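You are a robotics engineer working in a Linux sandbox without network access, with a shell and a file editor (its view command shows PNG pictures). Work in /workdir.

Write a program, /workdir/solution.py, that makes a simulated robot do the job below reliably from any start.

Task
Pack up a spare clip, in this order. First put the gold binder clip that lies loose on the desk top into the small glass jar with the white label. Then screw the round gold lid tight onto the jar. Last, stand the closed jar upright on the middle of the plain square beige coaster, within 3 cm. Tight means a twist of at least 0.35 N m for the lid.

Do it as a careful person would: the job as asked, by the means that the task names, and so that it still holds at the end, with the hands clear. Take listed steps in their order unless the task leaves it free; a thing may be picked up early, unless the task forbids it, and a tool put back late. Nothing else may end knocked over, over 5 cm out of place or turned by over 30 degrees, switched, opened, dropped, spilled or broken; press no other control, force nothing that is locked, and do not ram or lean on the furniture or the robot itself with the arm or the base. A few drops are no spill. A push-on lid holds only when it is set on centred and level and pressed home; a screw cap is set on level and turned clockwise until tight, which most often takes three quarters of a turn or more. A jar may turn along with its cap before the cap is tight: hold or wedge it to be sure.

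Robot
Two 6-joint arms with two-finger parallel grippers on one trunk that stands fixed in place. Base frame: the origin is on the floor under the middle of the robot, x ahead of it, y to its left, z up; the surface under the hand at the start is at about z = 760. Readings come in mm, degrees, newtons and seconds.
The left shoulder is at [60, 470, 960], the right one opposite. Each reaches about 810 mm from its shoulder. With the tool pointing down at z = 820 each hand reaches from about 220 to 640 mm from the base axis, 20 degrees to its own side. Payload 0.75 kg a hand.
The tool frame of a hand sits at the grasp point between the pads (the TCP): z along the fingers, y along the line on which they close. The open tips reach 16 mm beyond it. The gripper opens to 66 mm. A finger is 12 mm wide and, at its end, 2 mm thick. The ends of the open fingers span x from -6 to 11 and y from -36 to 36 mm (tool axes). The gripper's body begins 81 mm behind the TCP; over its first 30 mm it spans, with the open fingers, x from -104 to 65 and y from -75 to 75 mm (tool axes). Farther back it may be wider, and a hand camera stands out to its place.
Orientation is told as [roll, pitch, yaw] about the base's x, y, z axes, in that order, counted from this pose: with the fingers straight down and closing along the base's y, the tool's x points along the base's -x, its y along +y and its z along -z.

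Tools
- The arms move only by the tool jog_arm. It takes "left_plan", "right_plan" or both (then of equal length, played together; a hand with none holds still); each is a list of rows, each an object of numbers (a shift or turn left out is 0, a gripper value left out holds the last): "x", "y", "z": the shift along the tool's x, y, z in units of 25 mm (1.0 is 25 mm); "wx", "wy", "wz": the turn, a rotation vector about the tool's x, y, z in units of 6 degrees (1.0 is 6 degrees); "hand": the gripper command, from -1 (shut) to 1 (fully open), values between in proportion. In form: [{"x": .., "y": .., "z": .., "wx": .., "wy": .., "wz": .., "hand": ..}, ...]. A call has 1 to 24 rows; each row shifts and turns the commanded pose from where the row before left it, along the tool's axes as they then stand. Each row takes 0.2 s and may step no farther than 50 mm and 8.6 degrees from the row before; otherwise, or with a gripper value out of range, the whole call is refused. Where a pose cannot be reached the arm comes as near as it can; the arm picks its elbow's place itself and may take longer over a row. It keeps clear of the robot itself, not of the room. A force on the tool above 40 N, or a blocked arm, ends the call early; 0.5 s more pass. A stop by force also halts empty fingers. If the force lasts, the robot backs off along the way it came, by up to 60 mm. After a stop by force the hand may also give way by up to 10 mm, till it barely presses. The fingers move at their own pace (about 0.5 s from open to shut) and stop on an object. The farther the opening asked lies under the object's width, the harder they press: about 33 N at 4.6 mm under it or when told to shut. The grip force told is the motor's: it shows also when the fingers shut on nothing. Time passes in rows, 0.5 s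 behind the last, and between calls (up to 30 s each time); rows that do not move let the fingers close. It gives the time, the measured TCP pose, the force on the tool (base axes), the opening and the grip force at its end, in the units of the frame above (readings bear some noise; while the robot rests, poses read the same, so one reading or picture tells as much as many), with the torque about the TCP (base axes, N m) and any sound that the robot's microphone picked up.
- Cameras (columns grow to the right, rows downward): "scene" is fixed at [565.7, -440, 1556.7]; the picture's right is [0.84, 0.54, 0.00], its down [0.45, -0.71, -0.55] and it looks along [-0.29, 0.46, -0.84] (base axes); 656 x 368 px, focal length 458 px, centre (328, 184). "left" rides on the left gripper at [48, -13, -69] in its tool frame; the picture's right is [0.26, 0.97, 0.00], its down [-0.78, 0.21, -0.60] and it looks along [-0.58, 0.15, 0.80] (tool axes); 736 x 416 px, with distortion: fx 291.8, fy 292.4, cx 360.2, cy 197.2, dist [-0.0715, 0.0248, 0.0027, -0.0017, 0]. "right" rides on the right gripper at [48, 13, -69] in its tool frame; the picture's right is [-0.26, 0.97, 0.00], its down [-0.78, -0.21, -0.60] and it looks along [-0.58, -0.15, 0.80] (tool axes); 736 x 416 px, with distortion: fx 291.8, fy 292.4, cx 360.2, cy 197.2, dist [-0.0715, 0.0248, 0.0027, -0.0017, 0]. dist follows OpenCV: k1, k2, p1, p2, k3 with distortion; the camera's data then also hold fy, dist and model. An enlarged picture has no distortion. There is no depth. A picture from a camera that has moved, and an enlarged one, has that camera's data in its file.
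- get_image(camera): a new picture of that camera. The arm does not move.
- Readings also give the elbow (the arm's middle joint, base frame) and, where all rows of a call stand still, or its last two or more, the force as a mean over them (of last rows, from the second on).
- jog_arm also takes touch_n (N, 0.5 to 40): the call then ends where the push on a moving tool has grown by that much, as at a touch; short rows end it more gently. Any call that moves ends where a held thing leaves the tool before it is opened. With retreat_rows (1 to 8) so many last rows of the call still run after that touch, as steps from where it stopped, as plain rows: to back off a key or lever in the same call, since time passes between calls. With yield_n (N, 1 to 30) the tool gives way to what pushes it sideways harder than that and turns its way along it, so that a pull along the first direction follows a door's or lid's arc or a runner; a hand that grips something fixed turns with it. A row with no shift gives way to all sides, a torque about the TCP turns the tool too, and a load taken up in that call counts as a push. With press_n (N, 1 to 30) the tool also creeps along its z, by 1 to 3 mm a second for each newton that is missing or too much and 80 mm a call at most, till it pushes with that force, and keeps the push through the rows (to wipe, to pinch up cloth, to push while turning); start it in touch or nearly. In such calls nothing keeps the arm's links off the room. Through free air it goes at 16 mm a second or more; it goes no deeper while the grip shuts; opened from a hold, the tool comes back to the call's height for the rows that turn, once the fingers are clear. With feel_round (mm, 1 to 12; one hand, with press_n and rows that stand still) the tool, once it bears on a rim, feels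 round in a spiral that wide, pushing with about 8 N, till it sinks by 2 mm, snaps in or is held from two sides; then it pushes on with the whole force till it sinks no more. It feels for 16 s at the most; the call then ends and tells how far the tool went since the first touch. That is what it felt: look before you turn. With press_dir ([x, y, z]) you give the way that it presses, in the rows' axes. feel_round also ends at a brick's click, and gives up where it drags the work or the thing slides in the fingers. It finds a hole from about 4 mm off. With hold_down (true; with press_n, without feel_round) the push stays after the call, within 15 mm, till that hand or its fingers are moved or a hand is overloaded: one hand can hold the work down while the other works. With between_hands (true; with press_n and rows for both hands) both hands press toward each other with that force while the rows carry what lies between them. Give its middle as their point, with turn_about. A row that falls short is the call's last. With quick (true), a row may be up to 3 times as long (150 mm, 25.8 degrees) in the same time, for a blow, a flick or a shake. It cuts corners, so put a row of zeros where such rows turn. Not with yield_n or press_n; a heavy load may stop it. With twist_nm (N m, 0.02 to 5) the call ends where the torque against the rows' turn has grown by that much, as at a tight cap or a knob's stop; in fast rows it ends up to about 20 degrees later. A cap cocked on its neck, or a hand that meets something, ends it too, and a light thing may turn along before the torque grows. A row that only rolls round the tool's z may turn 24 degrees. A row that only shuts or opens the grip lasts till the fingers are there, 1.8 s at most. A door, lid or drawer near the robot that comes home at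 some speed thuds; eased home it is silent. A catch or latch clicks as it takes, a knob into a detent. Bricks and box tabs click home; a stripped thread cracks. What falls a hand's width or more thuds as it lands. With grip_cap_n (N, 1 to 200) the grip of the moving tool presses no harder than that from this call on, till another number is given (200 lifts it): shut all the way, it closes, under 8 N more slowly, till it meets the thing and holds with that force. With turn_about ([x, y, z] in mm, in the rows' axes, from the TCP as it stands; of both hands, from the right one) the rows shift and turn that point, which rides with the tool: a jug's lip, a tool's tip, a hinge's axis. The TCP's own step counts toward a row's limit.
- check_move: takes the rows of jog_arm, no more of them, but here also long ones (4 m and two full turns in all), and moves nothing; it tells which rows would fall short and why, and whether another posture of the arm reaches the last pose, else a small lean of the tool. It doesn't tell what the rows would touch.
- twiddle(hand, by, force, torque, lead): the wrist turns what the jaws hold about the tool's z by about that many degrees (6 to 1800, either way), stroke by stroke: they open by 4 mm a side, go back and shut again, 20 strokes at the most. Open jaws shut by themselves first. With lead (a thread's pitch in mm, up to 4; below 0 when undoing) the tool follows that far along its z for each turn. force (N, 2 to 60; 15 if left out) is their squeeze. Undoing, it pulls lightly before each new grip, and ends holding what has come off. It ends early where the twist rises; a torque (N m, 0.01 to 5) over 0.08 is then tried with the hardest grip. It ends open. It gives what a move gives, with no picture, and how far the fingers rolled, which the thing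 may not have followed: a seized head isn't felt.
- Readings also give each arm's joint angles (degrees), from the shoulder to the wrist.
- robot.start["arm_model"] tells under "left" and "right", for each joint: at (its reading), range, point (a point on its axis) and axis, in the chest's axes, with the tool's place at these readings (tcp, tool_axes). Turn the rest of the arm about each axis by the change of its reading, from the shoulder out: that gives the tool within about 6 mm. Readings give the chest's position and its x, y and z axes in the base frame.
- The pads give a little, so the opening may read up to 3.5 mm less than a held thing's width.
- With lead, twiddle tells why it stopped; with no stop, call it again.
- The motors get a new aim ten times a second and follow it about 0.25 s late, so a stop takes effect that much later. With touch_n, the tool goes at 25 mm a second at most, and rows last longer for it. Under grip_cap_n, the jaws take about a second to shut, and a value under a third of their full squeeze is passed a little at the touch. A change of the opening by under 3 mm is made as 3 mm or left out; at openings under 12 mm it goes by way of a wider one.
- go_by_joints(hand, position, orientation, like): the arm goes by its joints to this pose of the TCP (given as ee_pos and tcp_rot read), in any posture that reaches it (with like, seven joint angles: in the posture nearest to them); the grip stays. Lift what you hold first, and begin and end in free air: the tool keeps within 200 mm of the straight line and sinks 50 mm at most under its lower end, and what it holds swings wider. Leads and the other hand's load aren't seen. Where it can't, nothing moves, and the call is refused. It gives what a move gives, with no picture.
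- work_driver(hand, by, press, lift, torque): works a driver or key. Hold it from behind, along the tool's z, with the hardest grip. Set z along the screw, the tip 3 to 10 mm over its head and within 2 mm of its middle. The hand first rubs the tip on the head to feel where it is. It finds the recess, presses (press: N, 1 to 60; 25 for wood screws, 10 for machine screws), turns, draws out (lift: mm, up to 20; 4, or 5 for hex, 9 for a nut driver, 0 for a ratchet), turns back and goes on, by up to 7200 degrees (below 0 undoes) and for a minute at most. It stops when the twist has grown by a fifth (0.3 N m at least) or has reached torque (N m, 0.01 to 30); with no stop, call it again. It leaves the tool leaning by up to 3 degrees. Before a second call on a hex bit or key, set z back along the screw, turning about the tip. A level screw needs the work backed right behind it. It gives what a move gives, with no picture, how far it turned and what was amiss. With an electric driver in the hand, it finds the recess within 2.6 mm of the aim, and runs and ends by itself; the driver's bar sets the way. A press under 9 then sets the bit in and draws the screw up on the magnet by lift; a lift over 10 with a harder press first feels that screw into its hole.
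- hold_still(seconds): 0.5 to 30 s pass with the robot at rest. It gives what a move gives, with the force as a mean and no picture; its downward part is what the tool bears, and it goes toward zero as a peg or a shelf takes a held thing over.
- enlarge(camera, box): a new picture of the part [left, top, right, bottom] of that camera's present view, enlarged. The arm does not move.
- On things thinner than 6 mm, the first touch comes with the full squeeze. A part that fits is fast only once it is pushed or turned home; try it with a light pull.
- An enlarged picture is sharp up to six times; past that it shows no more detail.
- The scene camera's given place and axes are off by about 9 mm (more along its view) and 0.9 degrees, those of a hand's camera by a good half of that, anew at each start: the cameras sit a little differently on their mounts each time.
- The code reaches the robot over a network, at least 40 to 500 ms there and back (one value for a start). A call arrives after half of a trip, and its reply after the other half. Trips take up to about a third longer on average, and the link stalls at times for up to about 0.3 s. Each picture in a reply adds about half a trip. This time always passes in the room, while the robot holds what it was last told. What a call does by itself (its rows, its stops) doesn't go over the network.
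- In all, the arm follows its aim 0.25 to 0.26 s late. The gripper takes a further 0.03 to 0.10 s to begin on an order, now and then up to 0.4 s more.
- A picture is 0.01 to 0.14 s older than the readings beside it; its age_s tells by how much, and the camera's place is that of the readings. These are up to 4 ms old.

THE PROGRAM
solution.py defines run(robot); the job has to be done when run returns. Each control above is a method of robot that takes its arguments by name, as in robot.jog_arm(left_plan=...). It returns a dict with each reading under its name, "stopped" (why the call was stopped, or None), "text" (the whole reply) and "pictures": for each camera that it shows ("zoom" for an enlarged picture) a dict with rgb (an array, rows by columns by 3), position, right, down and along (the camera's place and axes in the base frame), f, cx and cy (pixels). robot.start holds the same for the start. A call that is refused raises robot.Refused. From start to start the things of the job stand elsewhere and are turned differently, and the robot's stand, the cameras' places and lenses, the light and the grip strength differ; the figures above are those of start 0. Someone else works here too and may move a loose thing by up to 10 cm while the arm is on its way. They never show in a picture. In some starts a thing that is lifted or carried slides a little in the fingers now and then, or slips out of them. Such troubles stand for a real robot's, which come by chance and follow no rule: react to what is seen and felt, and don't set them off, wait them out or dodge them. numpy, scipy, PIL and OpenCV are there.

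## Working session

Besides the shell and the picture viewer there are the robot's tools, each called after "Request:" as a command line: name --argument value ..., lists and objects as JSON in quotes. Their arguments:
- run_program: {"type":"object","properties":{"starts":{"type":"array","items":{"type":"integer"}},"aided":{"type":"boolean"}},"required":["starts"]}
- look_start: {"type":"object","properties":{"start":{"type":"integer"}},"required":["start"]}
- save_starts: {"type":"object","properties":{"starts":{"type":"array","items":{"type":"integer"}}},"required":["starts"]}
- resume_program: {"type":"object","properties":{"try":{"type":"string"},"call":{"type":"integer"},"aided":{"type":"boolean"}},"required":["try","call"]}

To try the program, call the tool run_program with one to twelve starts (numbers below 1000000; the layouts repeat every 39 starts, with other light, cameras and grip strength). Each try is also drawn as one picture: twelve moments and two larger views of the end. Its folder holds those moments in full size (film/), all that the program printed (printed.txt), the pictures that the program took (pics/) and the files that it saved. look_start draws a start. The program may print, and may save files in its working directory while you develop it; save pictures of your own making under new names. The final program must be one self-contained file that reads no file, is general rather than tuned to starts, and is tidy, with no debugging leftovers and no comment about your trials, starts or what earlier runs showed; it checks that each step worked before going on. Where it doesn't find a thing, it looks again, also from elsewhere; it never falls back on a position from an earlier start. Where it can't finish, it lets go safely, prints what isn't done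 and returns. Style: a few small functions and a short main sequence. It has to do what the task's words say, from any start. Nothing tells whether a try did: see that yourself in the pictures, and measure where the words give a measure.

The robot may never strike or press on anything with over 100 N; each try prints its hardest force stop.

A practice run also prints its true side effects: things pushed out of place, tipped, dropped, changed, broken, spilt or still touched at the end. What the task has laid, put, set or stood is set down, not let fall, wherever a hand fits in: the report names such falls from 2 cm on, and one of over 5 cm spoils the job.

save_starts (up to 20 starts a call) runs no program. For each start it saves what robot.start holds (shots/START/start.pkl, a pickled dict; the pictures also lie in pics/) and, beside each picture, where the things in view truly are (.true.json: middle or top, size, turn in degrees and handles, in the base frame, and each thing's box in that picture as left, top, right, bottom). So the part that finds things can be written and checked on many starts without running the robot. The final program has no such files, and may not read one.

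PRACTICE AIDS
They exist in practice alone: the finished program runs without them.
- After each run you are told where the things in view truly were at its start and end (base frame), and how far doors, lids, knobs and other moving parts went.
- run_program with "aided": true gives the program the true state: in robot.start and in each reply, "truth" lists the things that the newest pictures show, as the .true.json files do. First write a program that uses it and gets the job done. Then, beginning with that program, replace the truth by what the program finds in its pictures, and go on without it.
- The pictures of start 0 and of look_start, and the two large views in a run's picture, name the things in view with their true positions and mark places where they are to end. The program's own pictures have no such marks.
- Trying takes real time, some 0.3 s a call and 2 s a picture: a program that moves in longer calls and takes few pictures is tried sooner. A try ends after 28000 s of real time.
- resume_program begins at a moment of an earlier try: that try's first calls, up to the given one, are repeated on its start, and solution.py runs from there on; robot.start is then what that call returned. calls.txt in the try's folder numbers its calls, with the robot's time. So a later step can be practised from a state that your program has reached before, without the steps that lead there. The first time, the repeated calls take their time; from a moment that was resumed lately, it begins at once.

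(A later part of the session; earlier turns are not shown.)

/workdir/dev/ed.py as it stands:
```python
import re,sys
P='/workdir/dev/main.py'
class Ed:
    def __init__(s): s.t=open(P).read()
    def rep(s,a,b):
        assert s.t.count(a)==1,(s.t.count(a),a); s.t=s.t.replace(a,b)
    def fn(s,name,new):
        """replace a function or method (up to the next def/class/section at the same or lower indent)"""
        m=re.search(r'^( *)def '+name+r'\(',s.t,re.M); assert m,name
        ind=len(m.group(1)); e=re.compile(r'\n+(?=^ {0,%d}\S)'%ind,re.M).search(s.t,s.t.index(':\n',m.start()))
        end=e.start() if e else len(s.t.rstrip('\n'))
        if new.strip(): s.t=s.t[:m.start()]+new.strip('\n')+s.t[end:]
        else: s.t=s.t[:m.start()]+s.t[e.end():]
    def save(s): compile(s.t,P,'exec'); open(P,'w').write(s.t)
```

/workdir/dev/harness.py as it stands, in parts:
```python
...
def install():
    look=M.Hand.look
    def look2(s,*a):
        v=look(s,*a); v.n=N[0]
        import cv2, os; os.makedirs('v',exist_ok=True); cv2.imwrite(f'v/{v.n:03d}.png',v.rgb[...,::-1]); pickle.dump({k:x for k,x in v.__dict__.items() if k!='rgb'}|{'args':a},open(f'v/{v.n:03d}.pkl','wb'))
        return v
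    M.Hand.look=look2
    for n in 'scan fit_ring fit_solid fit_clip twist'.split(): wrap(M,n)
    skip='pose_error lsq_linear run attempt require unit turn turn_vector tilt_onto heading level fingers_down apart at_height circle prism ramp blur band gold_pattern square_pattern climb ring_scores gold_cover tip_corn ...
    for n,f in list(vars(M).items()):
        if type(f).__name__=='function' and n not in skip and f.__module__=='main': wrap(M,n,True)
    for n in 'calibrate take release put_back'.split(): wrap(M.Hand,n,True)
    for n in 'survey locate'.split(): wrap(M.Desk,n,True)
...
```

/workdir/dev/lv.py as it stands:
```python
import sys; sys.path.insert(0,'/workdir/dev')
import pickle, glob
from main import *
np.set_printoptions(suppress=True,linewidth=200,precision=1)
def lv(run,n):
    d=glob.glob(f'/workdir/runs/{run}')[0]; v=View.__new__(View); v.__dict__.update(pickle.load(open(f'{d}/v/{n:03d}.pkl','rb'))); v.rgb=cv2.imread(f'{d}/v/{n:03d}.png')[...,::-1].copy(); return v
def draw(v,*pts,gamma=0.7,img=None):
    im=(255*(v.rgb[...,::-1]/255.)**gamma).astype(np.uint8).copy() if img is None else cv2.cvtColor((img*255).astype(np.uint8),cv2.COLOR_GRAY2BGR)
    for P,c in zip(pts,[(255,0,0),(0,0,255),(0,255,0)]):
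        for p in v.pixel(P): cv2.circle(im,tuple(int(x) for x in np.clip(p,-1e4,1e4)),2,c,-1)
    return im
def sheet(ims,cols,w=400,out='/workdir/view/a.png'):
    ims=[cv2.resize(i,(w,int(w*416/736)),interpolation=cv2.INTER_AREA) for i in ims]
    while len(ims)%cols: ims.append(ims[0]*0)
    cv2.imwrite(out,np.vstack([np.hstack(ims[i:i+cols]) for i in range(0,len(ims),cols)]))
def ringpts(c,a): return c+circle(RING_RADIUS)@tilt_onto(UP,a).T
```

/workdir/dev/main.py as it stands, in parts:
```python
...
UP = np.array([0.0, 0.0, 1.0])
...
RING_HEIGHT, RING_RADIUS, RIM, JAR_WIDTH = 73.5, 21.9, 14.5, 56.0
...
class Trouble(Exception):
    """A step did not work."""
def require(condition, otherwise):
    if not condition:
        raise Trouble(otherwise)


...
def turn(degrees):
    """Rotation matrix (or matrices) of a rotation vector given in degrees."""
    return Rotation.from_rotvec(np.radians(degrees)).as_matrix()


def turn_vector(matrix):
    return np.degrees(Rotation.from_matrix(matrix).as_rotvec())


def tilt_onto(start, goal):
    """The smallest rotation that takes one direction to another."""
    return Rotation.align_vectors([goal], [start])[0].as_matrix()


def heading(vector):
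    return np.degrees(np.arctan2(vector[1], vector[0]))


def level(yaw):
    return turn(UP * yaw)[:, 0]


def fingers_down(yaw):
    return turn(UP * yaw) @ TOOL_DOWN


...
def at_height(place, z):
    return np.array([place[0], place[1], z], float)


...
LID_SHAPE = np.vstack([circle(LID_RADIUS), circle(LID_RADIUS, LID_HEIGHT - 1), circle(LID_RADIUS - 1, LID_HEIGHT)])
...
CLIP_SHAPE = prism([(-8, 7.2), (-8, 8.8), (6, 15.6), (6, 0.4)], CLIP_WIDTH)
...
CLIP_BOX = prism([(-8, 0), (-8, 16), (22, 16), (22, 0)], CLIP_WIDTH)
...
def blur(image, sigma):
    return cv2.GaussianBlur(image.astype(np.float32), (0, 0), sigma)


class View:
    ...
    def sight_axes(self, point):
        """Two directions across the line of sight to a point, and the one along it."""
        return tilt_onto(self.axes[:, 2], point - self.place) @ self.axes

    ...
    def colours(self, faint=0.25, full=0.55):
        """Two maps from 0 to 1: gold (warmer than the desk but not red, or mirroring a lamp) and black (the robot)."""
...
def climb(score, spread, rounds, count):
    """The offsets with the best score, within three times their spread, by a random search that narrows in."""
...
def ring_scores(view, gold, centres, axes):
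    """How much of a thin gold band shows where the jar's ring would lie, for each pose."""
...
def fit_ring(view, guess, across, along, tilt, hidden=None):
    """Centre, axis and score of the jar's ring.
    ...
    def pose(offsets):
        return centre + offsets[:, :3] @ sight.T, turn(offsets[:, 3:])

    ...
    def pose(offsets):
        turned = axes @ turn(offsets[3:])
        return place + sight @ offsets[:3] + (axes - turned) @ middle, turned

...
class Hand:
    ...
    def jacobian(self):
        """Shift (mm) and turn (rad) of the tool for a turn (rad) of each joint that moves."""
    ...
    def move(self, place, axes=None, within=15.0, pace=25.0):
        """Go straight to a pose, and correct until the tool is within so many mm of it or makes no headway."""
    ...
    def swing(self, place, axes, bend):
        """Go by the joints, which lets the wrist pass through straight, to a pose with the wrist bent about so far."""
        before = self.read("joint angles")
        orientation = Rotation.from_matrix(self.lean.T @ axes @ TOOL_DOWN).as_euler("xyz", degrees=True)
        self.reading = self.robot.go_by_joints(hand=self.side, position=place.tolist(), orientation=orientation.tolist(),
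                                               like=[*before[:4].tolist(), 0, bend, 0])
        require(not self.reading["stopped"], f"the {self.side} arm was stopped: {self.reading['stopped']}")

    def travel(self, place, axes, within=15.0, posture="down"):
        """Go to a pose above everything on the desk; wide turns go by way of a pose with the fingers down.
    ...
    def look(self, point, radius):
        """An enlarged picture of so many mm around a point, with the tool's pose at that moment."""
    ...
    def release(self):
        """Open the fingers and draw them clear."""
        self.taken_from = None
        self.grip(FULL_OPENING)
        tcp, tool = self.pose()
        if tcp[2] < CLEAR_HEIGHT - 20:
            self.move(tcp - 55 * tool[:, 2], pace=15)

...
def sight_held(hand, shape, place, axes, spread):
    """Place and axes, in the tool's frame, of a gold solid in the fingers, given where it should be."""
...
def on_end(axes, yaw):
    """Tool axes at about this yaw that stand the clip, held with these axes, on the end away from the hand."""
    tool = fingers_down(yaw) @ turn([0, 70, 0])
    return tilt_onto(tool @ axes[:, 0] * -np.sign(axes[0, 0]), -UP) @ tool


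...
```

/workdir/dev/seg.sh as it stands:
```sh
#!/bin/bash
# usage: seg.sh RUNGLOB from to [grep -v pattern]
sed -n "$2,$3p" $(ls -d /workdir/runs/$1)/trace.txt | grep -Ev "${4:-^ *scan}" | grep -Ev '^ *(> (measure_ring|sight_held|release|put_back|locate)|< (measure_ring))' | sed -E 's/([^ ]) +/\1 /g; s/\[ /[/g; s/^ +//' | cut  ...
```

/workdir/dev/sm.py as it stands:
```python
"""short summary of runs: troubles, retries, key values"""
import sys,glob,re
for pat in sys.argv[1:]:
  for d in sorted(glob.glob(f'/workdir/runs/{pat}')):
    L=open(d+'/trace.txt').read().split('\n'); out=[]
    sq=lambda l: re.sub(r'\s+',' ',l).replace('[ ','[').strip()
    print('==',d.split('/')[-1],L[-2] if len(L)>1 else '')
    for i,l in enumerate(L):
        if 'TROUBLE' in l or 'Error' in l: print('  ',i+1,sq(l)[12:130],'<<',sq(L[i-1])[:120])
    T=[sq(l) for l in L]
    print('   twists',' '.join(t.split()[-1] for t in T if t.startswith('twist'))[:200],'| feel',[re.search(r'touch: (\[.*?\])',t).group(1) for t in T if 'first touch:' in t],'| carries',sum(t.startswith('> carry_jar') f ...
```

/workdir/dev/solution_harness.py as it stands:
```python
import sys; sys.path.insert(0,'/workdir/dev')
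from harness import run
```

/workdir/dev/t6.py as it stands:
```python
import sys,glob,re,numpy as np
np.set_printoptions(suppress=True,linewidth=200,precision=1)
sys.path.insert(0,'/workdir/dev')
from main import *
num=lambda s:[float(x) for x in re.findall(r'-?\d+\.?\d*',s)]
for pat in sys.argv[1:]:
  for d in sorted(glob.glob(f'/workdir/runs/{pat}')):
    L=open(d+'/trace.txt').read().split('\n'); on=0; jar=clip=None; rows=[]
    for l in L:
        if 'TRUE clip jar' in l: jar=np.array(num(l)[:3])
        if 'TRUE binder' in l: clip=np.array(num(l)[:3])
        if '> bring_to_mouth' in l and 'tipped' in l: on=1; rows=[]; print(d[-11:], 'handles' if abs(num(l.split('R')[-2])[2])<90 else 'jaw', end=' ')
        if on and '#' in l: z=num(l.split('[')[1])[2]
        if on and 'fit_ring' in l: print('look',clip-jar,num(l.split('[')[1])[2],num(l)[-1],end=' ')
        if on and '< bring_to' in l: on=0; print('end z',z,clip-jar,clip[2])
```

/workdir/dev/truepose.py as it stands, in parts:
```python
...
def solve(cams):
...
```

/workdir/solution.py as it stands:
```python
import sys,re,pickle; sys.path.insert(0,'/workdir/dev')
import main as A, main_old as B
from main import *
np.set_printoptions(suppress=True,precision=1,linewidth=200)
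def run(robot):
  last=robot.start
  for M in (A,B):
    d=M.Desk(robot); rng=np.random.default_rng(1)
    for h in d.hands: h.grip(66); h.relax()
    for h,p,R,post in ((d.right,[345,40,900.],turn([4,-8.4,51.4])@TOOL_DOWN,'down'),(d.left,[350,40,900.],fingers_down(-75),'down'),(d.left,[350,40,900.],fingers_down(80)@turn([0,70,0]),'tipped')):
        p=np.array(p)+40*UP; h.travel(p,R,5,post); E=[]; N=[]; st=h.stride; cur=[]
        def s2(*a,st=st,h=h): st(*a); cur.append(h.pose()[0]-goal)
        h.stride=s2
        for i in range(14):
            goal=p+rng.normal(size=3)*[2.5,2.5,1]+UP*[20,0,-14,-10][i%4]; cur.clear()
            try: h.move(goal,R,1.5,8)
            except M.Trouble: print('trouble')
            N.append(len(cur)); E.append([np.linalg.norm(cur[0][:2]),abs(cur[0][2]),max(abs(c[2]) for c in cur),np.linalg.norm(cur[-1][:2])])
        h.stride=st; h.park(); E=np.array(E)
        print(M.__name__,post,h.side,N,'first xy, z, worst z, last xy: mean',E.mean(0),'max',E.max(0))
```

```bash
cd /workdir && cat > dev/e.py <<'EOF'
from ed import Ed
e=Ed()
e.rep("WRIST_REACH = 580.0","WRIST_REACH = 572.0")
e.rep("""            self.swing(station, fingers_down(yaw), bend=80)
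""","""            if self.posture == "side":
                self.move(station, within=25)
            self.swing(station, fingers_down(yaw), bend=80)
""")
e.rep('''"""Set down what the hand still carries where it was taken, and let go."""''','''"""Set down what the hand still carries where it was taken."""''')
e.rep("""            self.move(place, axes, within=3, pace=8)
        self.release()
""","""            self.move(place, axes, within=3, pace=8)
""")
e.fn("bring_to_mouth",'''
def over_mouth(ring, corners, gap):
    """The place for a tool whose load, with its corners lying so from it, is to end this far above the jar's mouth."""
    lowest = corners[:, 2].min()
    end = corners[corners[:, 2] < lowest + 6].mean(axis=0)
    return at_height(ring - end, ring[2] + RIM + gap - lowest)


def sight_mouth(hand, ring, hidden):
    """The centre of the jar's ring, seen past a held gold solid with these corners in the tool's frame."""
    view = hand.look(ring, 38)
    ring, _, score = fit_ring(view, ring, 6, 0, 0, hidden=view.tcp + hidden @ view.tool.T)
    require(score > 0.2, "the jar is not where it was")
    return ring


def bring_to_mouth(hand, ring, gold, solid, held, tool, posture="down"):
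    """Bring a held thing high over the jar's mouth; gives the ring's centre and the thing's place in the tool's frame.

    `gold` and `solid` are the corners of its gold part and of all of it, `held` is its place and axes in that frame.
    """
    place, axes = held
    hand.travel(over_mouth(ring, (place + solid @ axes.T) @ tool.T, 30), tool, 3, posture)
    place, _ = sight_held(hand, gold, place, axes, [2, 2, 1, 0, 0, 0])
    return sight_mouth(hand, ring, place + gold @ axes.T), place
''')
e.rep('''def put_clip_in_jar(desk):''','''def lower_clip(hand, ring, held, tool):
    """Lower the end of the held clip into the jar's mouth; if it lands on the rim, lift it and aim afresh."""
    ring, place = bring_to_mouth(hand, ring, CLIP_SHAPE, CLIP_BOX, held, tool, "tipped")
    corners = (place + CLIP_BOX @ held[1].T) @ tool.T
    for _ in range(4):
        hand.move(over_mouth(ring, corners, 6), tool, within=2, pace=8)
        ring = sight_mouth(hand, ring, place + CLIP_SHAPE @ held[1].T)
        hand.move(over_mouth(ring, corners, 5), tool, within=1.2, pace=8)
        hand.move(over_mouth(ring, corners, -5), tool, within=2, pace=5)
        if hand.pose()[0][2] < over_mouth(ring, corners, -2)[2]:
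            return ring
    raise Trouble("the clip does not go into the jar's mouth")


def put_clip_in_jar(desk):''')
e.rep('''    ring, _ = bring_to_mouth(hand, ring, CLIP_SHAPE, CLIP_BOX, held, on_end(held[1], yaw), (8, -4), "tipped")
''','''    ring = lower_clip(hand, ring, held, on_end(held[1], yaw))
''')
e.rep('''    ring, place = bring_to_mouth(hand, ring, LID_SHAPE, LID_SHAPE, held, swivel @ held[1].T, (10,))
''','''    tool = swivel @ held[1].T
    ring, place = bring_to_mouth(hand, ring, LID_SHAPE, LID_SHAPE, held, tool)
    hand.move(over_mouth(ring, (place + LID_SHAPE @ held[1].T) @ tool.T, 10), tool, within=1.5, pace=8)
''')
e.rep('''    """Grip the jar's body from the side, so flat that the hand's bracket stays out of the other hand's way."""
''','''    """Grip the jar's body from the side, so flat that the hand's bracket stays out of the other hand's way.

    The lean seen from above tells how far the wrist is off its readings, and so where the jar will seem to be.
    """
''')
e.rep('''    hand.travel(ring - 100 * ahead + 60 * UP, axes, 8, "side")
''','''    wrist = hand.jacobian()[:, 3:5]
    wrist_errors = np.linalg.solve(wrist[3:5], np.radians(turn_vector(hand.lean))[:2])
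    hand.travel(ring - 100 * ahead + 60 * UP, axes, 8, "side")
    error = hand.jacobian()[:, 3:5] @ wrist_errors
    ring, hand.leans["side"] = ring + wrist[:3] @ wrist_errors - error[:3], turn(np.degrees(error[3:]))
''')
e.save()
EOF
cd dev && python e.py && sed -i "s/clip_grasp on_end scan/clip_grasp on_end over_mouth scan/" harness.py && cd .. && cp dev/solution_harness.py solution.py
```

```text
(no output)
```

Request:
run_program --starts '[10,12,14,15,16,17,18,20]' --aided true

```text
start 10: the program ran to its end; ended at 475 s after 286 calls; force stops 0; side effects: none; picture: runs/028_start10/film.png
truly, at the start (base frame, mm): binder clip middle [365.0, 74.0, 768.0], turned -166.0 degrees; bead jar top [533.0, -41.0, 764.0], turned -158.0 degrees; clip jar middle [533.0, -41.0, 804.0], turned -158.0 degrees; chipboard blank middle [496.0, -176.0, 762.0], turned -42.0 degrees; lid middle [520.0, 190.0, 767.0], turned -90.0 degrees; rubber stamp middle [590.0, 310.0, 792.0], turned -90.0 degrees; chipboard divider middle [665.0, 166.0, 761.0], turned -88.0 degrees; chipboard divider middle [665.0, 56.0, 761.0], turned -90.0 degrees; washi tape roll middle [600.0, -170.0, 767.0], turned -90.0 degrees; ink pad lid middle [590.0, 410.0, 776.0], turned -90.0 degrees
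truly, at the end (base frame, mm): binder clip middle [488.0, -185.0, 783.0], turned -21.0 degrees; bead jar top [494.0, -181.0, 768.0], turned -165.0 degrees; clip jar middle [494.0, -181.0, 808.0], turned -165.0 degrees; chipboard blank middle [496.0, -176.0, 762.0], turned -42.0 degrees; lid middle [494.0, -181.0, 848.0], turned -40.0 degrees; rubber stamp middle [590.0, 310.0, 792.0], turned -90.0 degrees; ink pad lid middle [590.0, 410.0, 776.0], turned -90.0 degrees; washi tape roll middle [600.0, -170.0, 767.0], turned -90.0 degrees
truly, parts that move: stapler arm turns from 0 (shut) to 9 (open) degrees: -0 at the start, -0 to -0 on the way, -0 at the end; hutch drawer slides from 0 (shut) to 164 (open) mm: 0 at the start, 0 to 0 on the way, 0 at the end; embosser button slides from 0 (shut) to 7 (open) mm: -0 at the start, -0 to -0 on the way, -0 at the end
Done.

start 12: the program ran to its end; ended at 492 s after 285 calls; force stops 0; side effects: none; picture: runs/028_start12/film.png
truly, at the start (base frame, mm): binder clip middle [372.0, 58.0, 768.0], turned -105.0 degrees; bead jar top [416.0, -108.0, 764.0], turned -20.0 degrees; clip jar middle [416.0, -108.0, 804.0], turned -20.0 degrees; chipboard blank middle [424.0, -212.0, 762.0], turned -9.0 degrees; washi tape roll middle [550.0, -270.0, 767.0], turned -90.0 degrees; chipboard divider middle [615.0, -154.0, 761.0], turned -92.0 degrees; lid middle [470.0, 90.0, 767.0], turned -90.0 degrees; chipboard divider middle [615.0, -44.0, 761.0], turned -90.0 degrees; rubber stamp middle [540.0, 210.0, 792.0], turned -90.0 degrees; chipboard divider middle [615.0, 66.0, 761.0], turned -88.0 degrees
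truly, at the end (base frame, mm): binder clip middle [428.0, -206.0, 776.0], turned -33.0 degrees; bead jar top [429.0, -206.0, 768.0], turned -19.0 degrees; clip jar middle [429.0, -206.0, 808.0], turned -19.0 degrees; chipboard blank middle [424.0, -212.0, 762.0], turned -10.0 degrees; lid middle [429.0, -206.0, 848.0], turned -19.0 degrees; ink pad lid middle [540.0, 310.0, 776.0], turned -90.0 degrees; ink pad middle [540.0, 310.0, 768.0], turned -90.0 degrees; ink pad lid middle [540.0, 420.0, 776.0], turned -90.0 degrees; washi tape roll middle [550.0, -270.0, 767.0], turned -90.0 degrees; ink pad middle [540.0, 420.0, 768.0], turned -90.0 degrees; rubber stamp middle [540.0, 210.0, 792.0], turned -90.0 degrees; ink blending tool middle [540.0, 510.0, 795.0], turned -90.0 degrees; paint brush middle [280.0, 650.0, 764.0], turned -90.0 degrees; sponge middle [495.0, 595.0, 776.0]
Retreating: the right arm was stopped: stopped in row 5 (right hand): the held thing left the tool; the commanded pose is now the measured one
Done.

start 14: the program ran to its end; ended at 640 s after 377 calls; force stops 0; side effects: none; picture: runs/028_start14/film.png
truly, at the start (base frame, mm): binder clip middle [303.0, -12.0, 768.0], turned 108.0 degrees; bead jar top [537.0, -4.0, 764.0], turned 179.0 degrees; clip jar middle [537.0, -4.0, 804.0], turned 179.0 degrees; chipboard blank middle [501.0, -198.0, 762.0], turned 8.0 degrees; lid middle [520.0, 190.0, 767.0], turned -90.0 degrees; washi tape roll middle [600.0, -170.0, 767.0], turned -90.0 degrees; rubber stamp middle [590.0, 310.0, 792.0], turned -90.0 degrees; chipboard divider middle [665.0, 166.0, 761.0], turned -88.0 degrees; chipboard divider middle [665.0, 56.0, 761.0], turned -90.0 degrees
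truly, at the end (base frame, mm): binder clip middle [504.0, -202.0, 783.0], turned -115.0 degrees; bead jar top [505.0, -200.0, 768.0], turned 179.0 degrees; clip jar middle [505.0, -200.0, 808.0], turned 179.0 degrees; chipboard blank middle [501.0, -198.0, 762.0], turned 8.0 degrees; lid middle [505.0, -200.0, 848.0], turned -36.0 degrees; rubber stamp middle [590.0, 310.0, 792.0], turned -90.0 degrees; ink pad lid middle [590.0, 410.0, 776.0], turned -90.0 degrees; ink pad middle [590.0, 410.0, 768.0], turned -90.0 degrees; ink pad lid middle [590.0, 520.0, 776.0], turned -90.0 degrees; washi tape roll middle [600.0, -170.0, 767.0], turned -90.0 degrees; ink pad middle [590.0, 520.0, 768.0], turned -90.0 degrees
truly, parts that move: embosser button slides from 0 (shut) to 7 (open) mm: -0 at the start, -0 to -0 on the way, -0 at the end; hutch drawer slides from 0 (shut) to 164 (open) mm: 0 at the start, 0 to 0 on the way, 0 at the end
Retreating: the jar is not where it was
Retreating: the right arm was stopped: stopped in row 7 (right hand): the held thing left the tool; the commanded pose is now the measured one
Retreating: the right arm was stopped: stopped in row 5 (right hand): the held thing left the tool; the commanded pose is now the measured one
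Retreating: the right arm was stopped: stopped in row 8 (right hand): the held thing left the tool; the commanded pose is now the measured one
Retreating: the right arm was stopped: stopped in row 13 (right hand): the held thing left the tool; the commanded pose is now the measured one
Done.

start 15: the program ran to its end; ended at 451 s after 262 calls; force stops 0; side effects: none; picture: runs/028_start15/film.png
truly, at the start (base frame, mm): binder clip middle [383.0, 57.0, 768.0], turned 84.0 degrees; bead jar top [482.0, -58.0, 764.0], turned -160.0 degrees; clip jar middle [482.0, -58.0, 804.0], turned -160.0 degrees; chipboard blank middle [370.0, -34.0, 762.0], turned -16.0 degrees; washi tape roll middle [550.0, -220.0, 767.0], turned -90.0 degrees; lid middle [470.0, 140.0, 767.0], turned -90.0 degrees; chipboard divider middle [615.0, -104.0, 761.0], turned -92.0 degrees; chipboard divider middle [615.0, 6.0, 761.0], turned -90.0 degrees; rubber stamp middle [540.0, 260.0, 792.0], turned -90.0 degrees; chipboard divider middle [615.0, 116.0, 761.0], turned -88.0 degrees
truly, at the end (base frame, mm): binder clip middle [368.0, -29.0, 776.0], turned -51.0 degrees; bead jar top [366.0, -28.0, 768.0], turned -159.0 degrees; clip jar middle [366.0, -28.0, 808.0], turned -159.0 degrees; chipboard blank middle [370.0, -34.0, 762.0], turned -16.0 degrees; ink pad lid middle [540.0, 360.0, 776.0], turned -90.0 degrees; lid middle [366.0, -28.0, 848.0], turned -26.0 degrees; ink pad middle [540.0, 360.0, 768.0], turned -90.0 degrees; rubber stamp middle [540.0, 260.0, 792.0], turned -90.0 degrees; ink pad lid middle [540.0, 470.0, 776.0], turned -90.0 degrees; ink pad middle [540.0, 470.0, 768.0], turned -90.0 degrees; washi tape roll middle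 [550.0, -220.0, 767.0], turned -90.0 degrees; ink blending tool middle [540.0, 560.0, 795.0], turned -90.0 degrees; paint brush middle [280.0, 700.0, 764.0], turned -90.0 degrees; sponge middle [495.0, 645.0, 776.0]
truly, parts that move: hutch drawer slides from 0 (shut) to 164 (open) mm: 0 at the start, 0 to 0 on the way, 0 at the end
Done.

start 16: the program ran to its end; ended at 383 s after 240 calls; force stops 0; side effects: none; picture: runs/028_start16/film.png
truly, at the start (base frame, mm): binder clip middle [325.0, -118.0, 768.0], turned 175.0 degrees; bead jar top [328.0, 47.0, 764.0], turned -74.0 degrees; clip jar middle [328.0, 47.0, 804.0], turned -74.0 degrees; chipboard blank middle [425.0, -218.0, 762.0], turned 45.0 degrees; lid middle [470.0, 140.0, 767.0], turned -90.0 degrees; rubber stamp middle [540.0, 260.0, 792.0], turned -90.0 degrees; chipboard divider middle [615.0, 116.0, 761.0], turned -88.0 degrees; ink pad lid middle [540.0, 360.0, 776.0], turned -90.0 degrees; ink pad middle [540.0, 360.0, 768.0], turned -90.0 degrees; chipboard divider middle [615.0, 6.0, 761.0], turned -90.0 degrees; washi tape roll middle [550.0, -220.0, 767.0], turned -90.0 degrees; chipboard divider middle [615.0, -104.0, 761.0], turned -92.0 degrees; day planner pad middle [665.0, 300.0, 764.0], turned -90.0 degrees
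truly, at the end (base frame, mm): binder clip middle [418.0, -207.0, 780.0], turned 157.0 degrees; bead jar top [423.0, -213.0, 768.0], turned -73.0 degrees; clip jar middle [423.0, -213.0, 808.0], turned -73.0 degrees; chipboard blank middle [425.0, -218.0, 762.0], turned 45.0 degrees; lid middle [423.0, -213.0, 848.0], turned -24.0 degrees; ink pad lid middle [540.0, 360.0, 776.0], turned -90.0 degrees; ink pad middle [540.0, 360.0, 768.0], turned -90.0 degrees; rubber stamp middle [540.0, 260.0, 792.0], turned -90.0 degrees; ink pad lid middle [540.0, 470.0, 776.0], turned -90.0 degrees; washi tape roll middle [550.0, -220.0, 767.0], turned -90.0 degrees; sponge middle [495.0, 645.0, 776.0]
truly, parts that move: embosser button slides from 0 (shut) to 7 (open) mm: -0 at the start, -0 to -0 on the way, -0 at the end; hutch drawer slides from 0 (shut) to 164 (open) mm: 0 at the start, 0 to 0 on the way, 0 at the end
Done.

start 17: the program ran to its end; ended at 551 s after 287 calls; force stops 0; side effects: none; picture: runs/028_start17/film.png
truly, at the start (base frame, mm): binder clip middle [310.0, -54.0, 768.0], turned -126.0 degrees; bead jar top [416.0, -24.0, 764.0], turned 115.0 degrees; clip jar middle [416.0, -24.0, 804.0], turned 115.0 degrees; chipboard blank middle [410.0, -124.0, 762.0], turned -176.0 degrees; lid middle [470.0, 140.0, 767.0], turned -90.0 degrees; rubber stamp middle [540.0, 260.0, 792.0], turned -90.0 degrees; chipboard divider middle [615.0, 116.0, 761.0], turned -88.0 degrees; ink pad lid middle [540.0, 360.0, 776.0], turned -90.0 degrees; chipboard divider middle [615.0, 6.0, 761.0], turned -90.0 degrees; ink pad middle [540.0, 360.0, 768.0], turned -90.0 degrees; washi tape roll middle [550.0, -220.0, 767.0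], turned -90.0 degrees; chipboard divider middle [615.0, -104.0, 761.0], turned -92.0 degrees
truly, at the end (base frame, mm): binder clip middle [346.0, 48.0, 779.0], turned 90.0 degrees; bead jar top [348.0, 48.0, 764.0], turned 121.0 degrees; clip jar middle [348.0, 48.0, 804.0], turned 121.0 degrees; chipboard blank middle [410.0, -124.0, 762.0], turned -176.0 degrees; ink pad lid middle [540.0, 360.0, 776.0], turned -90.0 degrees; ink pad middle [540.0, 360.0, 768.0], turned -90.0 degrees; rubber stamp middle [540.0, 260.0, 792.0], turned -90.0 degrees; lid middle [470.0, 140.0, 767.0], turned -90.0 degrees; ink pad lid middle [540.0, 470.0, 776.0], turned -90.0 degrees; ink pad middle [540.0, 470.0, 768.0], turned -90.0 degrees; washi tape roll middle [550.0, -220.0, 767.0], turned -90.0 degrees; ink blending tool middle [540.0, 560.0, 795.0], turned -90.0 degrees; paint brush middle [280.0, 700.0, 764.0], turned -90.0 degrees; sponge middle [495.0, 645.0, 776.0]
truly, parts that move: stapler arm turns from 0 (shut) to 9 (open) degrees: -0 at the start, -0 to -0 on the way, -0 at the end; hutch drawer slides from 0 (shut) to 164 (open) mm: 0 at the start, 0 to 0 on the way, 0 at the end
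Retreating: the jar is not where it was
Retreating: the jar is not where it was
Retreating: the jar is not where it was
Retreating: the jar is not where it was
Retreating: the jar is not where it was
Retreating: the jar is not where it was
Not done: close jar, stand jar on coaster

start 18: the program ran to its end; ended at 417 s after 228 calls; force stops 0; side effects: none; picture: runs/028_start18/film.png
truly, at the start (base frame, mm): binder clip middle [301.0, -98.0, 768.0], turned 66.0 degrees; bead jar top [365.0, 99.0, 764.0], turned -166.0 degrees; clip jar middle [365.0, 99.0, 804.0], turned -166.0 degrees; chipboard blank middle [431.0, -190.0, 762.0], turned -175.0 degrees; washi tape roll middle [550.0, -220.0, 767.0], turned -90.0 degrees; lid middle [470.0, 140.0, 767.0], turned -90.0 degrees; chipboard divider middle [615.0, -104.0, 761.0], turned -92.0 degrees; rubber stamp middle [540.0, 260.0, 792.0], turned -90.0 degrees; chipboard divider middle [615.0, 6.0, 761.0], turned -90.0 degrees; ink pad lid middle [540.0, 360.0, 776.0], turned -90.0 degrees; ink pad middle [540.0, 360.0, 768.0], turned -90.0 degrees
truly, at the end (base frame, mm): binder clip middle [438.0, -184.0, 783.0], turned 162.0 degrees; bead jar top [437.0, -192.0, 768.0], turned -165.0 degrees; clip jar middle [437.0, -192.0, 808.0], turned -165.0 degrees; chipboard blank middle [431.0, -190.0, 762.0], turned -175.0 degrees; lid middle [437.0, -192.0, 848.0], turned -21.0 degrees; ink pad lid middle [540.0, 360.0, 776.0], turned -90.0 degrees; ink pad middle [540.0, 360.0, 768.0], turned -90.0 degrees; rubber stamp middle [540.0, 260.0, 792.0], turned -90.0 degrees; ink pad lid middle [540.0, 470.0, 776.0], turned -90.0 degrees; washi tape roll middle [550.0, -220.0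, 767.0], turned -90.0 degrees; ink blending tool middle [540.0, 560.0, 795.0], turned -90.0 degrees; paint brush middle [280.0, 700.0, 764.0], turned -90.0 degrees; sponge middle [495.0, 645.0, 776.0]
truly, parts that move: hutch drawer slides from 0 (shut) to 164 (open) mm: 0 at the start, 0 to 0 on the way, 0 at the end
Done.

start 20: the program ran to its end; ended at 497 s after 242 calls; force stops 0; side effects: none; picture: runs/028_start20/film.png
truly, at the start (base frame, mm): binder clip middle [511.0, -67.0, 768.0], turned -73.0 degrees; clip jar middle [485.0, 57.0, 804.0], turned 128.0 degrees; chipboard blank middle [395.0, -141.0, 762.0], turned 163.0 degrees; washi tape roll middle [550.0, -220.0, 767.0], turned -90.0 degrees; lid middle [470.0, 140.0, 767.0], turned -90.0 degrees; chipboard divider middle [615.0, -104.0, 761.0], turned -92.0 degrees; chipboard divider middle [615.0, 6.0, 761.0], turned -90.0 degrees; rubber stamp middle [540.0, 260.0, 792.0], turned -90.0 degrees; chipboard divider middle [615.0, 116.0, 761.0], turned -88.0 degrees; ink pad lid middle [540.0, 360.0, 776.0], turned -90.0 degrees; ink pad middle [540.0, 360.0, 768.0], turned -90.0 degrees
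truly, at the end (base frame, mm): binder clip middle [405.0, -143.0, 783.0], turned -159.0 degrees; bead jar top [400.0, -145.0, 768.0], turned 130.0 degrees; clip jar middle [400.0, -145.0, 808.0], turned 130.0 degrees; chipboard blank middle [395.0, -141.0, 762.0], turned 163.0 degrees; lid middle [400.0, -145.0, 848.0], turned -22.0 degrees; ink pad lid middle [540.0, 360.0, 776.0], turned -90.0 degrees; ink pad middle [540.0, 360.0, 768.0], turned -90.0 degrees; rubber stamp middle [540.0, 260.0, 792.0], turned -90.0 degrees; ink pad lid middle [540.0, 470.0, 776.0], turned -90.0 degrees; ink pad middle [540.0, 470.0, 768.0], turned -90.0 degrees; washi tape roll middle [550.0, -220.0, 767.0], turned -90.0 degrees; ink blending tool middle [540.0, 560.0, 795.0], turned -90.0 degrees; paint brush middle [280.0, 700.0, 764.0], turned -90.0 degrees; sponge middle [495.0, 645.0, 776.0]
truly, parts that move: hutch drawer slides from 0 (shut) to 164 (open) mm: 0 at the start, 0 to 0 on the way, 0 at the end; stapler arm turns from 0 (shut) to 9 (open) degrees: -0 at the start, -0 to -0 on the way, -0 at the end
Done.
```

```bash
cd /workdir; python dev/sm.py '028*'; python dev/t6.py '028*'
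```

```text
== 028_start10 real 893.66
   twists 0.09 0.11 0.19 0.43 0.51 0.39 0.50 0.56 0.57 | feel [] | carries 4
== 028_start12 real 986.76
   551 carry_jar the right arm was stopped: stopped in row 5 (right hand): the held thing left the tool; the commanded pose i << TRUE lid [356, 45, 844] -20 0
   twists 0.15 0.14 0.35 0.54 0.58 0.63 | feel [] | carries 4
== 028_start14 real 1302.89
   108 measure_ring the jar is not where it was << fit_ring v47 -> ([534.1 -18.4 830.3] n[0.4 0.3] 0.00)
   175 carry_jar the right arm was stopped: stopped in row 7 (right hand): the held thing left the tool; the commanded pose i << TRUE clip jar [465, -44, 804] -180 0
   657 carry_jar the right arm was stopped: stopped in row 5 (right hand): the held thing left the tool; the commanded pose i << TRUE lid [354, 43, 844] -35 0
   712 carry_jar the right arm was stopped: stopped in row 8 (right hand): the held thing left the tool; the commanded pose i << TRUE lid [379, -2, 844] -34 0
   764 carry_jar the right arm was stopped: stopped in row 13 (right hand): the held thing left the tool; the commanded pose  << TRUE lid [453, -124, 844] -36 0
   twists 0.16 0.17 0.33 0.46 0.52 0.52 0.59 0.60 0.66 | feel [] | carries 7
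== 028_start15 real 860.43
   twists 0.11 0.12 0.18 0.43 0.48 0.46 0.49 0.52 0.67 | feel [] | carries 3
== 028_start16 real 716.18
   twists 0.09 0.02 0.28 0.53 | feel [] | carries 2
== 028_start17 real 1040.95
   104 measure_ring the jar is not where it was << fit_ring v45 -> ([473.7 -4.6 847.7] n[7.6 4.6] 0.22)
   345 measure_ring the jar is not where it was << fit_ring v157 -> ([360.2 35.5 824.2] n[-1.8 1.3] 0.13)
   405 measure_ring the jar is not where it was << fit_ring v187 -> ([360.2 35. 824.3] n[-1.6 1. ] 0.14)
   465 measure_ring the jar is not where it was << fit_ring v217 -> ([361.9 34.6 824.3] n[-0.8 0.5] 0.14)
   526 measure_ring the jar is not where it was << fit_ring v248 -> ([360.7 35.8 824.4] n[-1.5 0.6] 0.15)
   586 measure_ring the jar is not where it was << fit_ring v278 -> ([362.8 34.6 824.6] n[-1.2 0.7] 0.13)
   twists  | feel [] | carries 1
== 028_start18 real 680.14
   twists 0.04 0.10 0.15 0.47 0.55 | feel [] | carries 1
== 028_start20 real 929.13
   twists 0.09 0.05 0.17 0.44 0.59 | feel [] | carries 2
028_start10 jaw look [ 3.  0. 89.] 834.7 0.69 end z 894.5 [ 3.  0. 89.] 893.0
028_start12 jaw look [ 3.  1. 88.] 837.3 0.68 end z 897.7 [ 3.  1. 88.] 892.0
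028_start14 handles look [-2. -4. 90.] 838.3 0.54 end z 905.8 [-2. -4. 90.] 894.0
028_start15 handles look [ 0. -2. 92.] 839.6 0.59 end z 906.6 [ 0. -2. 92.] 896.0
028_start16 handles look [ 2.  1. 91.] 843.6 0.67 end z 907.7 [ 2.  1. 91.] 895.0
028_start17 jaw look [-1.  0. 84.] 837.1 0.75 end z 889.0 [-1.  0. 84.] 888.0
028_start18 handles look [ 2.  1. 88.] 823.3 0.73 end z 890.0 [ 2.  1. 88.] 892.0
028_start20 jaw look [ 2.  1. 90.] 838.0 0.67 end z 898.1 [ 2.  1. 90.] 894.0
```

```bash
cd /workdir && dev/seg.sh 028_start17 322 346; cat > dev/t5.py <<'EOF'
from lv import *
ims=[]
for n,c in ((157,[360.2,35.5,824.2]),(187,[360.2,35,824.3])):
    v=lv('028_start17',n)
    ims.append(draw(v,ringpts(np.array(c),UP),ringpts(v.args[0],UP)))
    ims.append(draw(v,img=v.colours(full=1.0)[0]))
sheet(ims,2,700)
EOF
python dev/t5.py
```

```text
> sight_ring R [343. 41. 833.5] R[5.3 -9. 60.9]
#146 281.00 r 5 [324.6 13.7 910.3] [0.2 -9.2 61.3] [11.8 20.6 -0.5] [-0.45, 0.08, 0.04] w 66.0 0.1
fit_ring v147 -> ([347.2 42.6 831. ] n[0.9 0.6] 0.78)
lean R[1.2 -1.2 -0. ]
#148 284.20 r 4 [338.2 29.6 886. ] [0.3 -8.8 61.1] [-12.2 -20.2 -1.8] [0.42, -0.14, -0.01] w 66.0 0.0
#149 285.60 r 3 [338.6 24.4 881.5] [0.9 -7.6 61. ] [-5. -7. 1.1] [0.31, -0.27, -0.02] w 66.0 0.0
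fit_ring v150 -> ([348.5 42.3 832.1] n[-0.6 -1.2] 0.84)
lean R[-0. -0.6 0. ]
< sight_ring [348. 41.3 831.6]
< sight_jar [348. 41.3 831.6]
> hold_jar R [348. 41.3 831.6]
#151 287.90 r 4 [339.4 26. 913.7] [1. -7.5 61.1] [-0.2 -0.6 -8.1] [0.42, -0.14, -0.04] w 66.0 0.1
#152 289.40 r 0 {hand:right} [292.3 -59.7 940.4] [0.6 2.1 60.8] [9.5 15.8 -0.7] [0.38, -0.1, -0.01] w 66.0 0.0
#153 292.70 r 0 {hand:right} [291.4 -60.9 943.4] [2.2 -74.3 58.5] [6.1 11.3 -6.6] [-0.42, 0.21, -0.04] w 66.0 0.0
#154 294.10 r 3 [298.5 -45.3 946.7] [3.1 -76.9 57.5] [-4.3 -9.5 5.5] [-0.43, 0.18, 0.08] w 66.0 0.0
#155 295.90 r 5 [298.2 -45.3 888.5] [0.1 -76.6 60.9] [-1.2 0.5 7.3] [-0.38, 0.24, -0.05] w 66.0 0.0
#156 297.90 r 6 [309.9 -33.4 837.9] [1.7 -76.7 58.3] [-4.3 -5.5 8.1] [-0.41, 0.23, 0.1] w 66.0 0.1
fit_ring v157 -> ([360.2 35.5 824.2] n[-1.8 1.3] 0.13)
!!! TROUBLE measure_ring the jar is not where it was
> clear_hands <class '__main__.Refused'>
```

View /workdir/view/a.png

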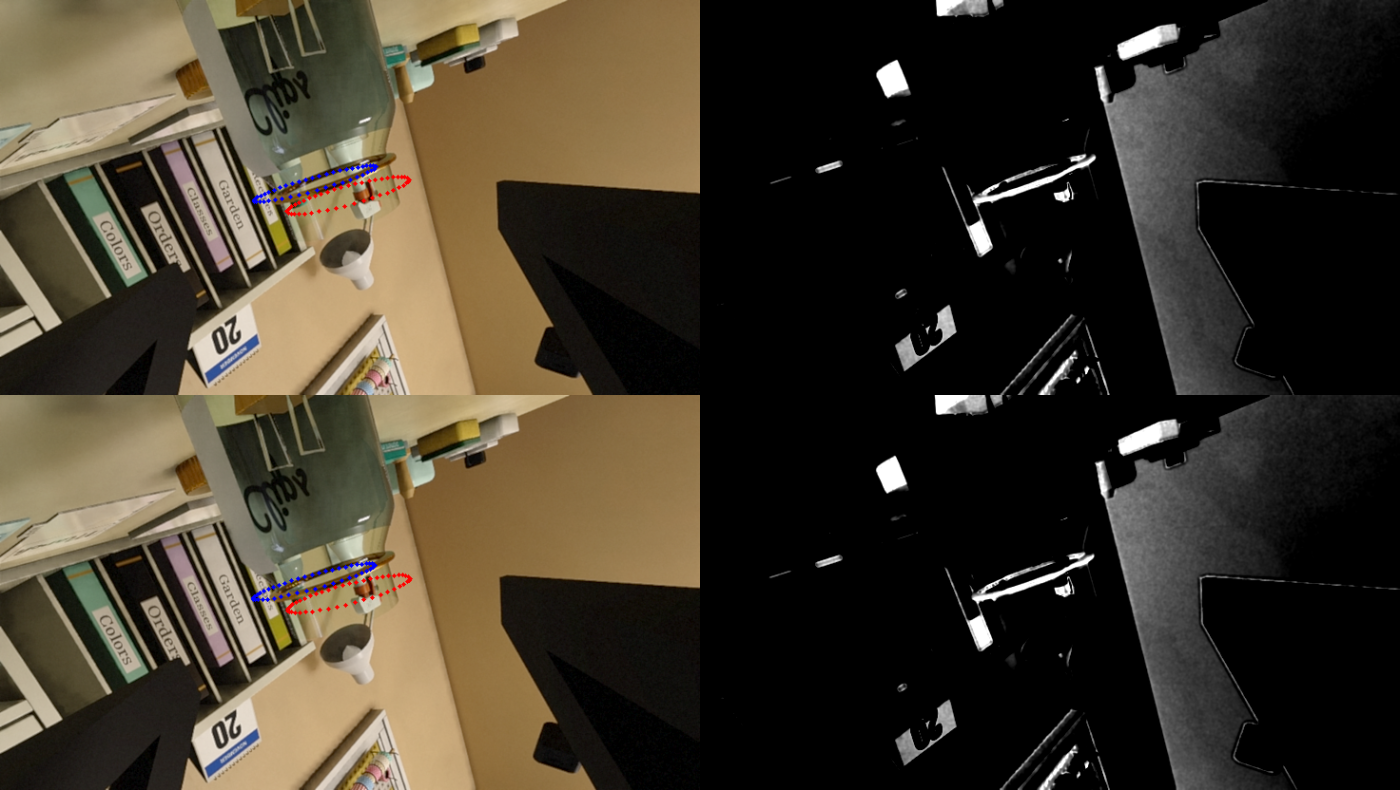

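```bash
cd /workdir && cat > dev/t7.py <<'EOF'
from lv import *
import re
def side_looks(pats):
    out=[]
    for pat in pats:
      for d in sorted(glob.glob(f'/workdir/runs/{pat}')):
        on=0;k=0
        for l in open(d+'/trace.txt'):
            if '> hold_jar' in l: on=1;k=0
            elif on and 'fit_ring' in l:
                out.append((d.split('/')[-1],int(re.search(r'v(\d+)',l).group(1)),k,re.sub(r' +',' ',l.split('->')[1].strip()))); k+=1
                if k==3: on=0
            elif 'TROUBLE' in l: on=0
    return out
if __name__=='__main__':
    for x in side_looks(['022*','025*','028*']): print(*x)
EOF
python dev/t7.py | awk '{printf "%s%s", $0, ($3==2?"\n":" | ")}' | sed -E 's/\| 0[0-9]+_start[0-9]+ /| /g' | cut -c1-260
```

```text
022_start0 140 0 ([358. 25.8 814.9] n[-0.5 0.5] 0.21) | 142 1 ([362.6 34.6 816.3] n[-0.4 0.6] 0.59) | 144 2 ([362.5 33.5 816.7] n[-0.3 -0.3] 0.60)
022_start0 234 0 ([359. 26.3 815.9] n[-0. -1.9] 0.23) | 236 1 ([357.4 17. 822.8] n[ 1.4 -3.5] 0.30) | 238 2 ([360.3 23.7 823.8] n[-0.1 1.4] 0.25)
022_start1 134 0 ([322.7 56.8 824. ] n[ 2.1 -0.6] 0.45) | 136 1 ([326.4 57.2 823.7] n[-0.1 -0.9] 0.52) | 138 2 ([327.3 56.3 823.2] n[-0.5 0.2] 0.48)
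022_start4 136 0 ([366.2 25.1 830.2] n[-2.1 1.3] 0.33) | 139 1 ([367.4 29.7 830.9] n[-0.4 0. ] 0.49) | 141 2 ([366.3 29.2 830.3] n[ 0.1 -0.6] 0.41)
022_start6 141 0 ([352.1 40.6 834.8] n[-2.1 1. ] 0.38) | 143 1 ([351. 40.3 834.6] n[-0.7 0. ] 0.57) | 145 2 ([351.2 40.4 834.3] n[0.2 0.7] 0.48)
025_start11 165 0 ([334.5 48.1 830.5] n[0.6 0.5] 0.51) | 167 1 ([335.4 46.1 831.5] n[-0.6 -0.4] 0.56) | 169 2 ([335.9 45.2 830.9] n[ 0.3 -0.1] 0.52)
025_start12 156 0 ([364.4 42. 798.2] n[ 1.8 -0. ] 0.17) | 188 0 ([383.1 19.5 840. ] n[-2.1 -2.1] 0.16) | 220 0 ([363.3 41.7 799.4] n[1.6 1.8] 0.17) | 252 0 ([362.1 42.2 799.1] n[1.3 2. ] 0.18) | 287 0 ([367.3 39.2 798. ] n[1.9 2. ] 0.16) | 134 0 ([354.2 33.9 8
025_start2 186 0 ([354.8 36.4 836.9] n[-1.7 2. ] 0.48) | 189 1 ([353.1 36. 838.4] n[ 0.1 -0.2] 0.63) | 191 2 ([352.5 35. 837.9] n[-0.3 -0.1] 0.57)
025_start5 166 0 ([358.3 40. 837.4] n[-1.6 1.4] 0.45) | 168 1 ([356.5 37.9 837.5] n[-0.8 -0.2] 0.54) | 170 2 ([355.6 36.9 836.4] n[0.1 0.6] 0.48)
025_start8 138 0 ([379.7 61.6 823.6] n[ 1.9 -1. ] 0.50) | 141 1 ([383.6 62.8 823.6] n[-0.2 -0.2] 0.65) | 143 2 ([384.5 61.5 823.5] n[ 0. -0.1] 0.58)
025_start9 140 0 ([342.6 42. 839.4] n[ 1.3 -0.1] 0.51) | 142 1 ([341.2 39.8 840.5] n[-0.2 -0.1] 0.55) | 144 2 ([340.3 38.9 839.9] n[-0.2 -0.2] 0.50)
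028_start10 150 0 ([334.8 47.4 827. ] n[ 1. -0.3] 0.52) | 152 1 ([337.1 50.4 828.4] n[-0.2 0.9] 0.59) | 154 2 ([337.2 49.6 829. ] n[-0. 0.1] 0.52)
028_start12 149 0 ([383.7 21.3 832.7] n[ 1.4 -0.8] 0.41) | 151 1 ([384. 22. 832.9] n[ 0.2 -0.1] 0.46) | 153 2 ([383.8 22.1 832.8] n[-0. -0.7] 0.44)
028_start14 187 0 ([348.7 38.6 828.9] n[0.3 0.2] 0.37) | 189 1 ([351.4 42.9 830.4] n[-0.2 0.6] 0.65) | 191 2 ([351.6 42.5 830.7] n[-0.3 -0.1] 0.65)
028_start15 149 0 ([366.8 61. 829.1] n[-2.1 1.5] 0.24) | 152 1 ([368.8 66.5 830.1] n[-1.1 0.6] 0.60) | 154 2 ([367.6 65.8 830.2] n[-0.3 -0.3] 0.57)
028_start16 133 0 ([383.3 21.9 826.1] n[-1.9 0.6] 0.27) | 135 1 ([378.3 30.7 825.4] n[-3.2 1.9] 0.52) | 137 2 ([377.9 29.6 825.8] n[ 0.1 -0.5] 0.49)
028_start17 157 0 ([360.2 35.5 824.2] n[-1.8 1.3] 0.13) | 187 0 ([360.2 35. 824.3] n[-1.6 1. ] 0.14) | 217 0 ([361.9 34.6 824.3] n[-0.8 0.5] 0.14) | 248 0 ([360.7 35.8 824.4] n[-1.5 0.6] 0.15) | 278 0 ([362.8 34.6 824.6] n[-1.2 0.7] 0.13) | 115 0 ([369. 94.8 8
028_start20 135 0 ([351.9 26. 828.6] n[ 2.1 -0.7] 0.34) | 137 1 ([355.8 28.9 829.3] n[-0.1 0.2] 0.67) | 139 2 ([355.6 28.3 829.3] n[0.2 0. ] 0.64)
```

```bash
cd /workdir && cat > dev/t8.py <<'EOF'
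from t7 import *
import time
def fit2(view, guess, across, along, tilt, rolls=(0,), lat=1):
    gold = view.colours(full=1.0)[0]
    sight, scale = view.sight_axes(guess), view.scale(guess)
    steps = np.arange(-across, across + 0.1, 1.2)
    grid = guess + np.stack(np.meshgrid(steps, steps, np.unique(np.linspace(-along, along, 5))), -1).reshape(-1, 3) @ sight.T
    soft=blur(gold, 0.6 * scale)
    ahead=level(heading(sight[:,2]))
    sc=np.array([ring_scores(view, soft, grid, turn(ahead*r*tilt)) for r in rolls])
    i,j=np.unravel_index(np.argmax(sc),sc.shape); centre=grid[j]; t0=ahead*rolls[i]*tilt
    sharp = blur(gold, 0.35 * scale)
    def pose(offsets):
        return centre + offsets[:, :3] @ sight.T, turn(t0+offsets[:, 3:])
    found = climb(lambda tries: ring_scores(view, sharp, *pose(tries)), [lat, lat, along / 4, tilt, tilt, 0], 24, 300)
    centres, axes = pose(found[None])
    return centres[0], axes[0][:, 2], ring_scores(view, gold, centres, axes)[0]
L=side_looks(['022*','025*','028*'])
seen=set()
for i,(d,n,k,txt) in enumerate(L):
    if k or d=='025_start12' or d in seen: continue
    seen.add(d)
    v=lv(d,n); g=v.args[0]
    ref=np.array(re.findall(r'-?\d+\.\d*',L[i+2][3])[:3],float) if L[min(i+2,len(L)-1)][2]==2 else g
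    out=[]
    for kw in (dict(along=0,tilt=3),dict(along=0,tilt=3,lat=3),dict(along=12,tilt=2.5,rolls=(-1.5,0,1.5),lat=2)):
        c,a,s=fit2(v,g,36,**kw); c=v.tcp+tilt_onto(a,UP)@(c-v.tcp); out.append(f'{np.round(c-ref)} {np.degrees(a[:2]).round()} {s:.2f}')
    print(d,np.round(g-ref),'|',' | '.join(out))
EOF
python dev/t8.py | sed -E 's/ +/ /g; s/\[ /[/g; s/\.( |\])/\1/g'
```

```text
022_start0 [-6 -11 16] | [-6 -10 -7] [-6 -3] 0.21 | [-9 -9 -12] [-5 -6] 0.36 | [2 3 -8] [-2 -5] 0.39
022_start1 [20 -17 5] | [-4 0 0] [2 -1] 0.45 | [-4 0 0] [2 -1] 0.45 | [-4 1 1] [2 -1] 0.46
022_start4 [-14 4 5] | [-1 -4 -1] [-2 1] 0.32 | [1 -8 -10] [-9 -4] 0.38 | [6 3 1] [-2 2] 0.40
022_start6 [0 1 0] | [1 0 0] [-2 1] 0.38 | [-0 1 0] [-3 1] 0.45 | [-1 0 -0] [-3 1] 0.44
025_start11 [14 -8 -0] | [-1 3 1] [1 1] 0.51 | [-1 3 1] [1 1] 0.51 | [-0 6 1] [1 1] 0.51
025_start13 [-2 -5 6] | [3 -7 -1] [-1 0] 0.20 | [7 -12 -8] [-6 -4] 0.45 | [-0 11 -8] [-5 -5] 0.53
025_start2 [-3 5 -3] | [2 1 -0] [-2 2] 0.48 | [3 -1 -12] [-9 -6] 0.43 | [7 9 3] [-2 3] 0.51
025_start5 [-4 8 -3] | [3 3 1] [-2 1] 0.45 | [3 3 1] [-2 1] 0.45 | [2 2 1] [-2 1] 0.45
025_start8 [17 -18 5] | [-4 -0 -1] [2 -1] 0.50 | [-4 -0 -1] [2 -1] 0.50 | [3 13 4] [2 0] 0.56
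025_start9 [5 2 -5] | [2 3 0] [1 -0] 0.51 | [2 3 0] [1 -0] 0.51 | [0 1 -1] [1 -0] 0.51
028_start10 [-1 -5 5] | [-2 -2 -2] [1 -0] 0.52 | [-2 -2 -2] [1 -0] 0.52 | [1 2 0] [1 0] 0.59
028_start12 [7 -6 4] | [0 -1 -0] [1 -1] 0.41 | [0 -1 -0] [1 -1] 0.41 | [8 9 3] [1 0] 0.51
028_start14 [1 -8 5] | [-3 -4 -1] [0 0] 0.37 | [-3 -4 -1] [0 0] 0.36 | [-1 -1 -1] [0 0] 0.38
028_start15 [-9 -1 4] | [-2 -4 -1] [-3 2] 0.32 | [-8 -3 -11] [-6 -6] 0.44 | [7 7 2] [-3 3] 0.42
028_start16 [-8 1 3] | [5 -8 -3] [-3 -0] 0.29 | [-1 -3 -1] [-5 3] 0.37 | [11 12 4] [-5 4] 0.48
028_start17 [0 0 0] | [9 -7 -14] [-7 -3] 0.32 | [14 -11 -14] [-6 -3] 0.40 | [17 13 -14] [-6 -3] 0.40
028_start18 [15 -10 3] | [-1 0 0] [2 -2] 0.41 | [-1 0 0] [2 -2] 0.41 | [3 8 2] [2 -1] 0.49
028_start20 [8 -12 6] | [-3 -2 -1] [2 -1] 0.33 | [-12 1 -9] [-2 -7] 0.46 | [2 5 1] [2 -0] 0.40
```

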